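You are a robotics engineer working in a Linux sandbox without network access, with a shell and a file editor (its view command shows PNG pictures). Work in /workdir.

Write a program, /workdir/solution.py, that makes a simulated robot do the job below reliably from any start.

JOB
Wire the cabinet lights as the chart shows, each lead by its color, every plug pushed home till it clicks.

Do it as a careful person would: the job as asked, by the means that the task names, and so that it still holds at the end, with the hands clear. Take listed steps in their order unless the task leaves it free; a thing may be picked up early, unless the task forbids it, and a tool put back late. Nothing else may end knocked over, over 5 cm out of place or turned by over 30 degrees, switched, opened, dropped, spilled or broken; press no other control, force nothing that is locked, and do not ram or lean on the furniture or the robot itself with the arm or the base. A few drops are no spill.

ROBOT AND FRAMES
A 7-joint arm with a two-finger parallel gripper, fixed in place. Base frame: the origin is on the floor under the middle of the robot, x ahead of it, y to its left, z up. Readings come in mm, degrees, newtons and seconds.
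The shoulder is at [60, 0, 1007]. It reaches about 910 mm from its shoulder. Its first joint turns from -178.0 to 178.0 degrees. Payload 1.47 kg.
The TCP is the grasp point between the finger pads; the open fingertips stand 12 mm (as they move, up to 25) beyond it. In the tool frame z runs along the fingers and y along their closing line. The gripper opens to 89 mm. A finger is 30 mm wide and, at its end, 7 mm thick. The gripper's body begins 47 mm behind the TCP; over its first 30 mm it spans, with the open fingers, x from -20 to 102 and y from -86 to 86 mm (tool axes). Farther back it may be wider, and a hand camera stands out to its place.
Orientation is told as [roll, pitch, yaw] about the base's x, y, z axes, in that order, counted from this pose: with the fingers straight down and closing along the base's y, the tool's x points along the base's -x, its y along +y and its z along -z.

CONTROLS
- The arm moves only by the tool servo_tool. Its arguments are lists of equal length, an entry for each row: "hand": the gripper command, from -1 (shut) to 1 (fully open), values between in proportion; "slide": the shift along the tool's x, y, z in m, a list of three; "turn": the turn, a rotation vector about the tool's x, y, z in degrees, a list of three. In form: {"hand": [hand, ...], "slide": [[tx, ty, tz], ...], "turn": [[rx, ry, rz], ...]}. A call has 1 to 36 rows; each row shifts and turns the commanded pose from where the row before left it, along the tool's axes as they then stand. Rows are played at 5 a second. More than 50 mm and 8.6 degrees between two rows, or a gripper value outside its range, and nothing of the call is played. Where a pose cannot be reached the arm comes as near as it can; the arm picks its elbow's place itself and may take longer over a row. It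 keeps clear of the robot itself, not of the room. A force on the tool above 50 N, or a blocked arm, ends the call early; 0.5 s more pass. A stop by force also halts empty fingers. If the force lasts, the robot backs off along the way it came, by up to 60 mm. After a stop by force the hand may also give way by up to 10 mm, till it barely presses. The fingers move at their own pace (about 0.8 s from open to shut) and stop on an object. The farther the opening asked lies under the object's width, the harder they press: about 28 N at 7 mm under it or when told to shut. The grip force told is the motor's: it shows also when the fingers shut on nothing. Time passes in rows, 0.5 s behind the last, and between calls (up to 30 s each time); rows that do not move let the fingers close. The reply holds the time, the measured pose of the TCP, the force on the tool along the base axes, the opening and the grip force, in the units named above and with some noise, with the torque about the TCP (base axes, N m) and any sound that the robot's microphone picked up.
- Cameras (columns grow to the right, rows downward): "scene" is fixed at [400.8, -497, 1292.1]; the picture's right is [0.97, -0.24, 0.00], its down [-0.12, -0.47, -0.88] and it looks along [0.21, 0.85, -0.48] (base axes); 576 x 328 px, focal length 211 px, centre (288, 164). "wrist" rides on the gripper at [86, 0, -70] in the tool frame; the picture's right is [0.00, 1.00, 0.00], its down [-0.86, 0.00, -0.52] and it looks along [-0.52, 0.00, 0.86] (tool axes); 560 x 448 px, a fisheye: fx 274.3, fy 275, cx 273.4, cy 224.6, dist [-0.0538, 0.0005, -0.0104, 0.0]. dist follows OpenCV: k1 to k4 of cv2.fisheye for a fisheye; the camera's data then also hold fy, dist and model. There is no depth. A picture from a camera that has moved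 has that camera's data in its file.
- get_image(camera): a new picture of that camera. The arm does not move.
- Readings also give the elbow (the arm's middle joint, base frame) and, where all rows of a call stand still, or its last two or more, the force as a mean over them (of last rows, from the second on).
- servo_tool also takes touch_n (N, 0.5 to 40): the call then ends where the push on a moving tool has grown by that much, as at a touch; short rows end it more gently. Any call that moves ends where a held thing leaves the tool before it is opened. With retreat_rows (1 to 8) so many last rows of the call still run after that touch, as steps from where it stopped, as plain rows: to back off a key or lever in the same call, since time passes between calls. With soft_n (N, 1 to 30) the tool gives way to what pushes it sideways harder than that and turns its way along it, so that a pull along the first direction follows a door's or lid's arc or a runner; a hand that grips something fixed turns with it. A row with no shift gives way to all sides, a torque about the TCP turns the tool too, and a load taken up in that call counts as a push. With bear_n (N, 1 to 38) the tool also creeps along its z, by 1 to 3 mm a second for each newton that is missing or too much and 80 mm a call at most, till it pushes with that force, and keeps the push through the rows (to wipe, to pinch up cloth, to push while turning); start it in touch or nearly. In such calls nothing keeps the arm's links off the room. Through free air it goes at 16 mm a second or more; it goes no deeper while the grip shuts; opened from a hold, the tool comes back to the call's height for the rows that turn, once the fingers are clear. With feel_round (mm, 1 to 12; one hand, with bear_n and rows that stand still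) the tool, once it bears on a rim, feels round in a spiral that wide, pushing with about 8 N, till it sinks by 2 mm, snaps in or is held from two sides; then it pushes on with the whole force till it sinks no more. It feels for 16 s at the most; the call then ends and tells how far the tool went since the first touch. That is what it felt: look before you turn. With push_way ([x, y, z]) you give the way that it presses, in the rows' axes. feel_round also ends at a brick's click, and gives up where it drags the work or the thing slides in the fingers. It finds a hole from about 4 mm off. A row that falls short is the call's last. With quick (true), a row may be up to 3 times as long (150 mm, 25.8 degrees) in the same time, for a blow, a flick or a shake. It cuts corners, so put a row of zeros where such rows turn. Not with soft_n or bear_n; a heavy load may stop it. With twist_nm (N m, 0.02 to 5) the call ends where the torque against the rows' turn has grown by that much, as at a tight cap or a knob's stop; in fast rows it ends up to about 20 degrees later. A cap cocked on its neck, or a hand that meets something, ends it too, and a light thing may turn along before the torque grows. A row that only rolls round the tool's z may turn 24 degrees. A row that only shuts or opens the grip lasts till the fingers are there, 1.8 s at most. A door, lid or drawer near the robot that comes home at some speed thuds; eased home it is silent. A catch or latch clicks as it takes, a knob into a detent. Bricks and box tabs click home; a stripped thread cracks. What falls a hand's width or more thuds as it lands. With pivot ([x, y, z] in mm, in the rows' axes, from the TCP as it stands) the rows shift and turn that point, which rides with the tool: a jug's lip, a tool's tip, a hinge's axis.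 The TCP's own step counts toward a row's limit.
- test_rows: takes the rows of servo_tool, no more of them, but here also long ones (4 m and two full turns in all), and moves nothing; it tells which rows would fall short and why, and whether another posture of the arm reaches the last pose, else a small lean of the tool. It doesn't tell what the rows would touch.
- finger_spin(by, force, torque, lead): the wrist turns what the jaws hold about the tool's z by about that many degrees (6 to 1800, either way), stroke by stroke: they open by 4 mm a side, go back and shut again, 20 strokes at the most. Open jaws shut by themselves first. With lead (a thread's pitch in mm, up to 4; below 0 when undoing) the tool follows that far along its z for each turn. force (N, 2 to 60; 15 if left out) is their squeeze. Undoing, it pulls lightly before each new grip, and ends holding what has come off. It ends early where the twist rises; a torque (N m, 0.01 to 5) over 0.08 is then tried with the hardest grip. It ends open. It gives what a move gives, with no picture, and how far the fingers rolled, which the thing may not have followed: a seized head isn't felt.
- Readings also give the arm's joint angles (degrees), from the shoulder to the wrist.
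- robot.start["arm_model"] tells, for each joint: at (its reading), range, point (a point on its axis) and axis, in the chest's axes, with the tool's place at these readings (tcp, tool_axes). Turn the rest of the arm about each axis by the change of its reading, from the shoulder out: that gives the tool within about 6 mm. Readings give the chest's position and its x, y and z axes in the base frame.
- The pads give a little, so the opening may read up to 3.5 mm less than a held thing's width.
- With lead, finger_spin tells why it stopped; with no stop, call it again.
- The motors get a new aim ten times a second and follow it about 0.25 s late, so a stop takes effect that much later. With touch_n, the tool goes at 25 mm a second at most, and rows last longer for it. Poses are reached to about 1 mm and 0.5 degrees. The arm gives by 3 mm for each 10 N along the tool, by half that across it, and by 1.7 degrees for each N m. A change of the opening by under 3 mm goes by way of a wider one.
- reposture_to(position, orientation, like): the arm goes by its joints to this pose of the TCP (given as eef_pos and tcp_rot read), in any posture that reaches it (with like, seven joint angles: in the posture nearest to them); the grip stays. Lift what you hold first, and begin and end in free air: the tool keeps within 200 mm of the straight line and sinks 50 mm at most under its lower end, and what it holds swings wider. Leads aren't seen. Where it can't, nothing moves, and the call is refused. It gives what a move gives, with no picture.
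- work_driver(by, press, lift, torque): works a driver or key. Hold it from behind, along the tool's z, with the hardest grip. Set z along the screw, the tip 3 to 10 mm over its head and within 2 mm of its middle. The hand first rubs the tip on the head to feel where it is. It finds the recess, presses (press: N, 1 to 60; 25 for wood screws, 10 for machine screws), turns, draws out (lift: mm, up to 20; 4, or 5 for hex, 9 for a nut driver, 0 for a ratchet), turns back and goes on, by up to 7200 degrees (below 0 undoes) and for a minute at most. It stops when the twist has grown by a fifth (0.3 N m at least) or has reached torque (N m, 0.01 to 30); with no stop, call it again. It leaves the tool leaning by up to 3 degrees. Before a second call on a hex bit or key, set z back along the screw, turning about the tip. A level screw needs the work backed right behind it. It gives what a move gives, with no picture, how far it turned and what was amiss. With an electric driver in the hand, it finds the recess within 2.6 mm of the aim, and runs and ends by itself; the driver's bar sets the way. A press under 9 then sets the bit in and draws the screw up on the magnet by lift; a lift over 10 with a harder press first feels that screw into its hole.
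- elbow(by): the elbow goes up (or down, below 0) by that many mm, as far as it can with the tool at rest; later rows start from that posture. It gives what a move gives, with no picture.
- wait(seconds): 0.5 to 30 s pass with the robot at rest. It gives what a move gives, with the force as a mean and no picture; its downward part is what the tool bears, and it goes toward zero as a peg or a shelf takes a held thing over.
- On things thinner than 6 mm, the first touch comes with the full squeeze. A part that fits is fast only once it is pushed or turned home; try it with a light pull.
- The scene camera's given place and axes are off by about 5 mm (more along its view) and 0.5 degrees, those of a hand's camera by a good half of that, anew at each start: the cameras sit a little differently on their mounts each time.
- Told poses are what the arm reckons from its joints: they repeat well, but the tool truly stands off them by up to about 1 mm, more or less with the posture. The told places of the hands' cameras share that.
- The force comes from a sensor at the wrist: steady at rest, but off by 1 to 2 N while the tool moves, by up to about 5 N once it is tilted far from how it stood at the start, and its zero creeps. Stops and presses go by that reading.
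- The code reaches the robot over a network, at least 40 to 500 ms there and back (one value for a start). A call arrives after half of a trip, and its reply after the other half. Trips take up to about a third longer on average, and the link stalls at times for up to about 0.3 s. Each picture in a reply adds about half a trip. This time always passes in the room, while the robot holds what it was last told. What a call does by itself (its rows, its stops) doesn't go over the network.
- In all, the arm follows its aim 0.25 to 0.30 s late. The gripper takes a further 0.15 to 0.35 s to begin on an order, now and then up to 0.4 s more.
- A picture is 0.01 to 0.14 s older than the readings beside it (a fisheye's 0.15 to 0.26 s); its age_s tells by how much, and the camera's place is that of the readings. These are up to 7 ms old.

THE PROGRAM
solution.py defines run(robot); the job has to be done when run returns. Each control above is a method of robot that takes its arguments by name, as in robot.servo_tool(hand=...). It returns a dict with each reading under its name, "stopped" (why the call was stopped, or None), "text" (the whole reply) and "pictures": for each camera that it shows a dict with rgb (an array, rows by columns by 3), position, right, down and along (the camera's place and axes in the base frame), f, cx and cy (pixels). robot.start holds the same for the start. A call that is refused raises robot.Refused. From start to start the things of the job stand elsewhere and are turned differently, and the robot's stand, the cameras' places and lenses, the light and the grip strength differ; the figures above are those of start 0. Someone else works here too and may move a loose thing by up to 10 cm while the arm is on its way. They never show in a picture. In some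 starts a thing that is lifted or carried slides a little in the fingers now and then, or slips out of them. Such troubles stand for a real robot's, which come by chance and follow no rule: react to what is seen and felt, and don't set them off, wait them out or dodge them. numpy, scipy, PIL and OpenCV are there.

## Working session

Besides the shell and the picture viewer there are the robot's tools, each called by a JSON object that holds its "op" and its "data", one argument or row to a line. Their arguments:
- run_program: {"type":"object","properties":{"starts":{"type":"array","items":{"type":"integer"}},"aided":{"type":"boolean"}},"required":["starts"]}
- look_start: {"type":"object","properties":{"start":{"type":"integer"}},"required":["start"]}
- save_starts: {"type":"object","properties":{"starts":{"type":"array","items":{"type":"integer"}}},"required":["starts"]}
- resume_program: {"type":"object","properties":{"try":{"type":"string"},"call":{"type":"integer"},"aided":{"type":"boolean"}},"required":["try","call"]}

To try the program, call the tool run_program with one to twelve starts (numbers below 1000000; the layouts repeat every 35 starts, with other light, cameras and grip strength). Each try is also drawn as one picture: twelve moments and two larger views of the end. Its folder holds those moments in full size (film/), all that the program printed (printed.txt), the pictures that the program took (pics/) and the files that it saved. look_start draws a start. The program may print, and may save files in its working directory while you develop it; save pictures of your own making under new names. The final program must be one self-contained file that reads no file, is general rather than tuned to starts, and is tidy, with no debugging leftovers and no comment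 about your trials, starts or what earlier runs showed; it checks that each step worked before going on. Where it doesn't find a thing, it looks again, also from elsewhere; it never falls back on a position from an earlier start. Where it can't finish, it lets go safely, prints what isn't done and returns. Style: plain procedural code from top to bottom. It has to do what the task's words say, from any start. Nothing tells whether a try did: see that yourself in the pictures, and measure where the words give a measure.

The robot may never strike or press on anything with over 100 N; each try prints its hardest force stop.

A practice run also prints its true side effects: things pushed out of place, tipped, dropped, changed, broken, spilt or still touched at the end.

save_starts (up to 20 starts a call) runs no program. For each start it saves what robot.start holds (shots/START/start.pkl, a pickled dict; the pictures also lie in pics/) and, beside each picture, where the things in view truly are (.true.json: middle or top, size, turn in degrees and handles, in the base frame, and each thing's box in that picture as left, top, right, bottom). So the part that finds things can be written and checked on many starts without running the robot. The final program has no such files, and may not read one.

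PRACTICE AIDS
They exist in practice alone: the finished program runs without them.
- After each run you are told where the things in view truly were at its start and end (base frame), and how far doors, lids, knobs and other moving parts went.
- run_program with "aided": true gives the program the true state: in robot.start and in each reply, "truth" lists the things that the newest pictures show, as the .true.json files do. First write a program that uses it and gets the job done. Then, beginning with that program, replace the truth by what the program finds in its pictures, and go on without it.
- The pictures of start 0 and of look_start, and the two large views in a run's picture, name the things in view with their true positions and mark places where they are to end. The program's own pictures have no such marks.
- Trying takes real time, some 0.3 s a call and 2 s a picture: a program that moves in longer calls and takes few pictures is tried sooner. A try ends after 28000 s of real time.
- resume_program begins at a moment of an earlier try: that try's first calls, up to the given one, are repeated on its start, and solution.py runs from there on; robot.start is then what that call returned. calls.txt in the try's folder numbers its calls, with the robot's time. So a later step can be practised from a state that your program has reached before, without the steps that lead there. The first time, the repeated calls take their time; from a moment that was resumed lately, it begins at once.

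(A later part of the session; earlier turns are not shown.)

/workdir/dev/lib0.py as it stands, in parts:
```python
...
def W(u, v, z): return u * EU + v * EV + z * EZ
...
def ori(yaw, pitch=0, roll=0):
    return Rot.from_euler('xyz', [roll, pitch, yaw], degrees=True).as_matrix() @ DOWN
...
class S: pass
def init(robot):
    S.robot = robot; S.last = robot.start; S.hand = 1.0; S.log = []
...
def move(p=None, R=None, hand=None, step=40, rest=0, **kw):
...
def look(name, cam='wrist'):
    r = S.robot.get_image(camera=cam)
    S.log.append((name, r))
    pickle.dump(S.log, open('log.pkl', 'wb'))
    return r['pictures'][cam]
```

View /workdir/tmp/show.png

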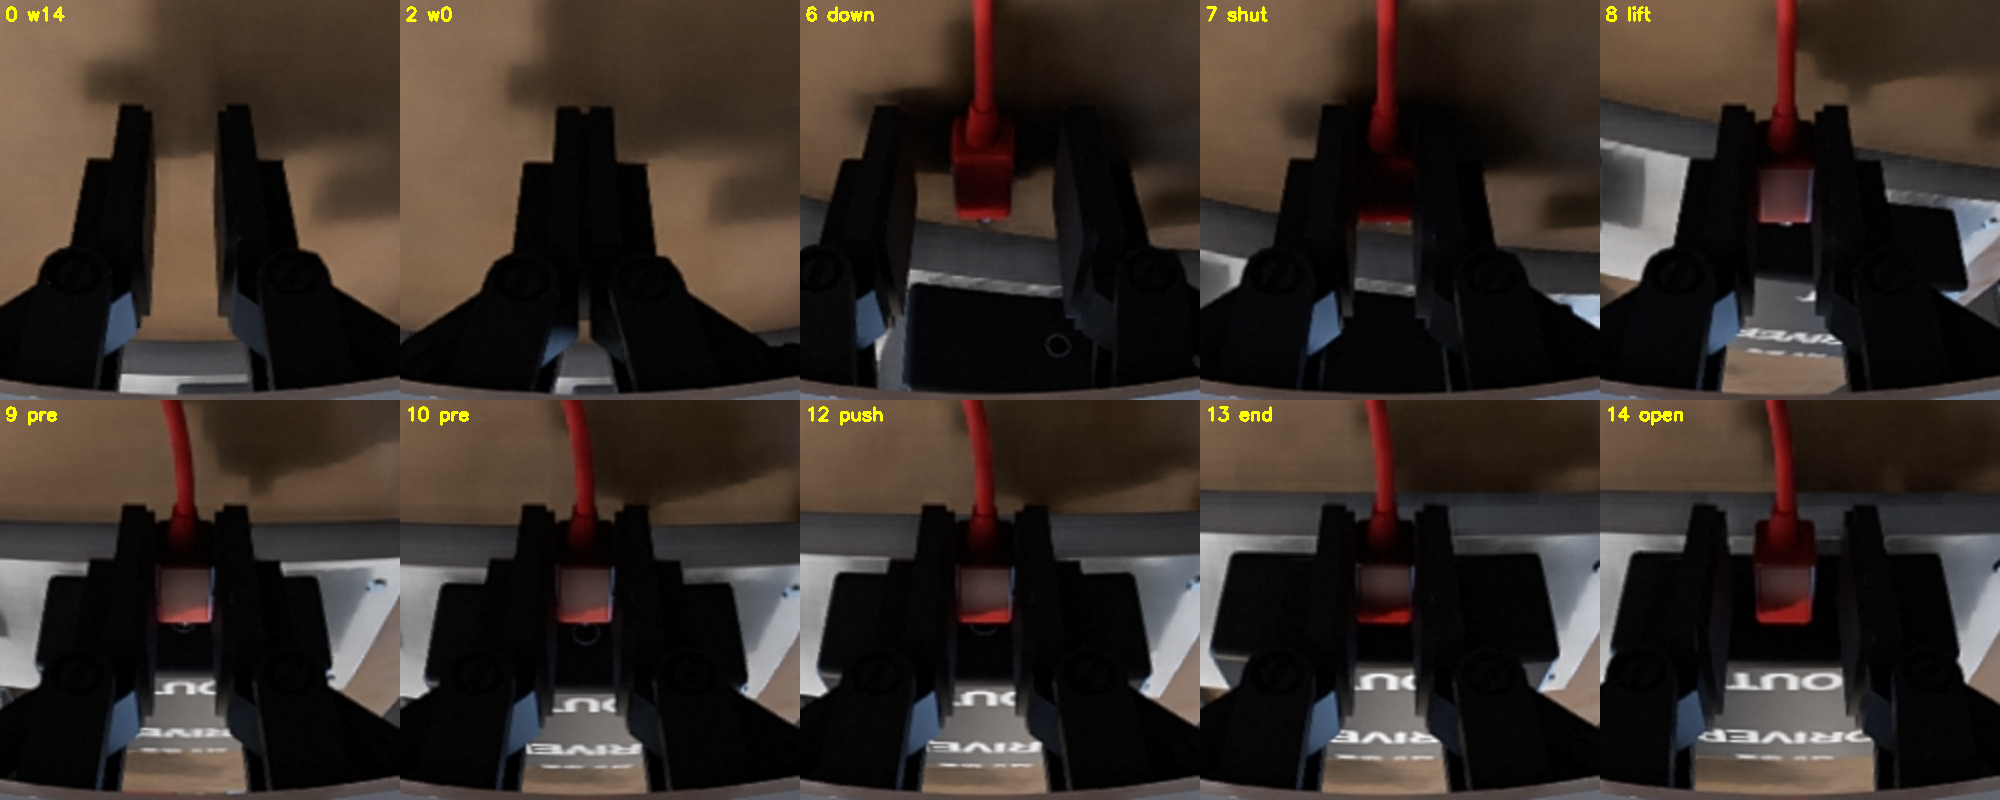

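```bash
cd /workdir && cat > dev/e3.py <<'E'
def hand_for(w): return w / 89 * 2 - 1
def fan(az, r, z, pitch):
    a = np.radians(az)
    return np.array([60 + r * np.cos(a), r * np.sin(a), z]), ori(az - 12, pitch)
def run(robot):
    init(robot)
    for az in [75, 50, 25]:
        move(*fan(az, 470, 900, -18), rest=2); look('strip')
    for az in [15, 45, 75]:
        move(*fan(az, 450, 950, 0), rest=2); look('plugs')
    for u in [-170, 50, 280]:
        az = 45 - np.degrees(np.arctan2(u - 42, 540))
        move(W(u, 570, 840), ori(min(45, az - 10), -15), rest=2); look('close')
    move(W(0, 480, 820), ori(35, 0), rest=2); look('fingers')
    move(W(0, 480, 820), ori(35, 0), hand=hand_for(30), rest=5); look('fingers30')
    S.log.append(('last', S.last)); pickle.dump(S.log, open('log.pkl', 'wb'))
E
cat dev/lib0.py dev/e3.py > solution.py
```

```text
(no output)
```

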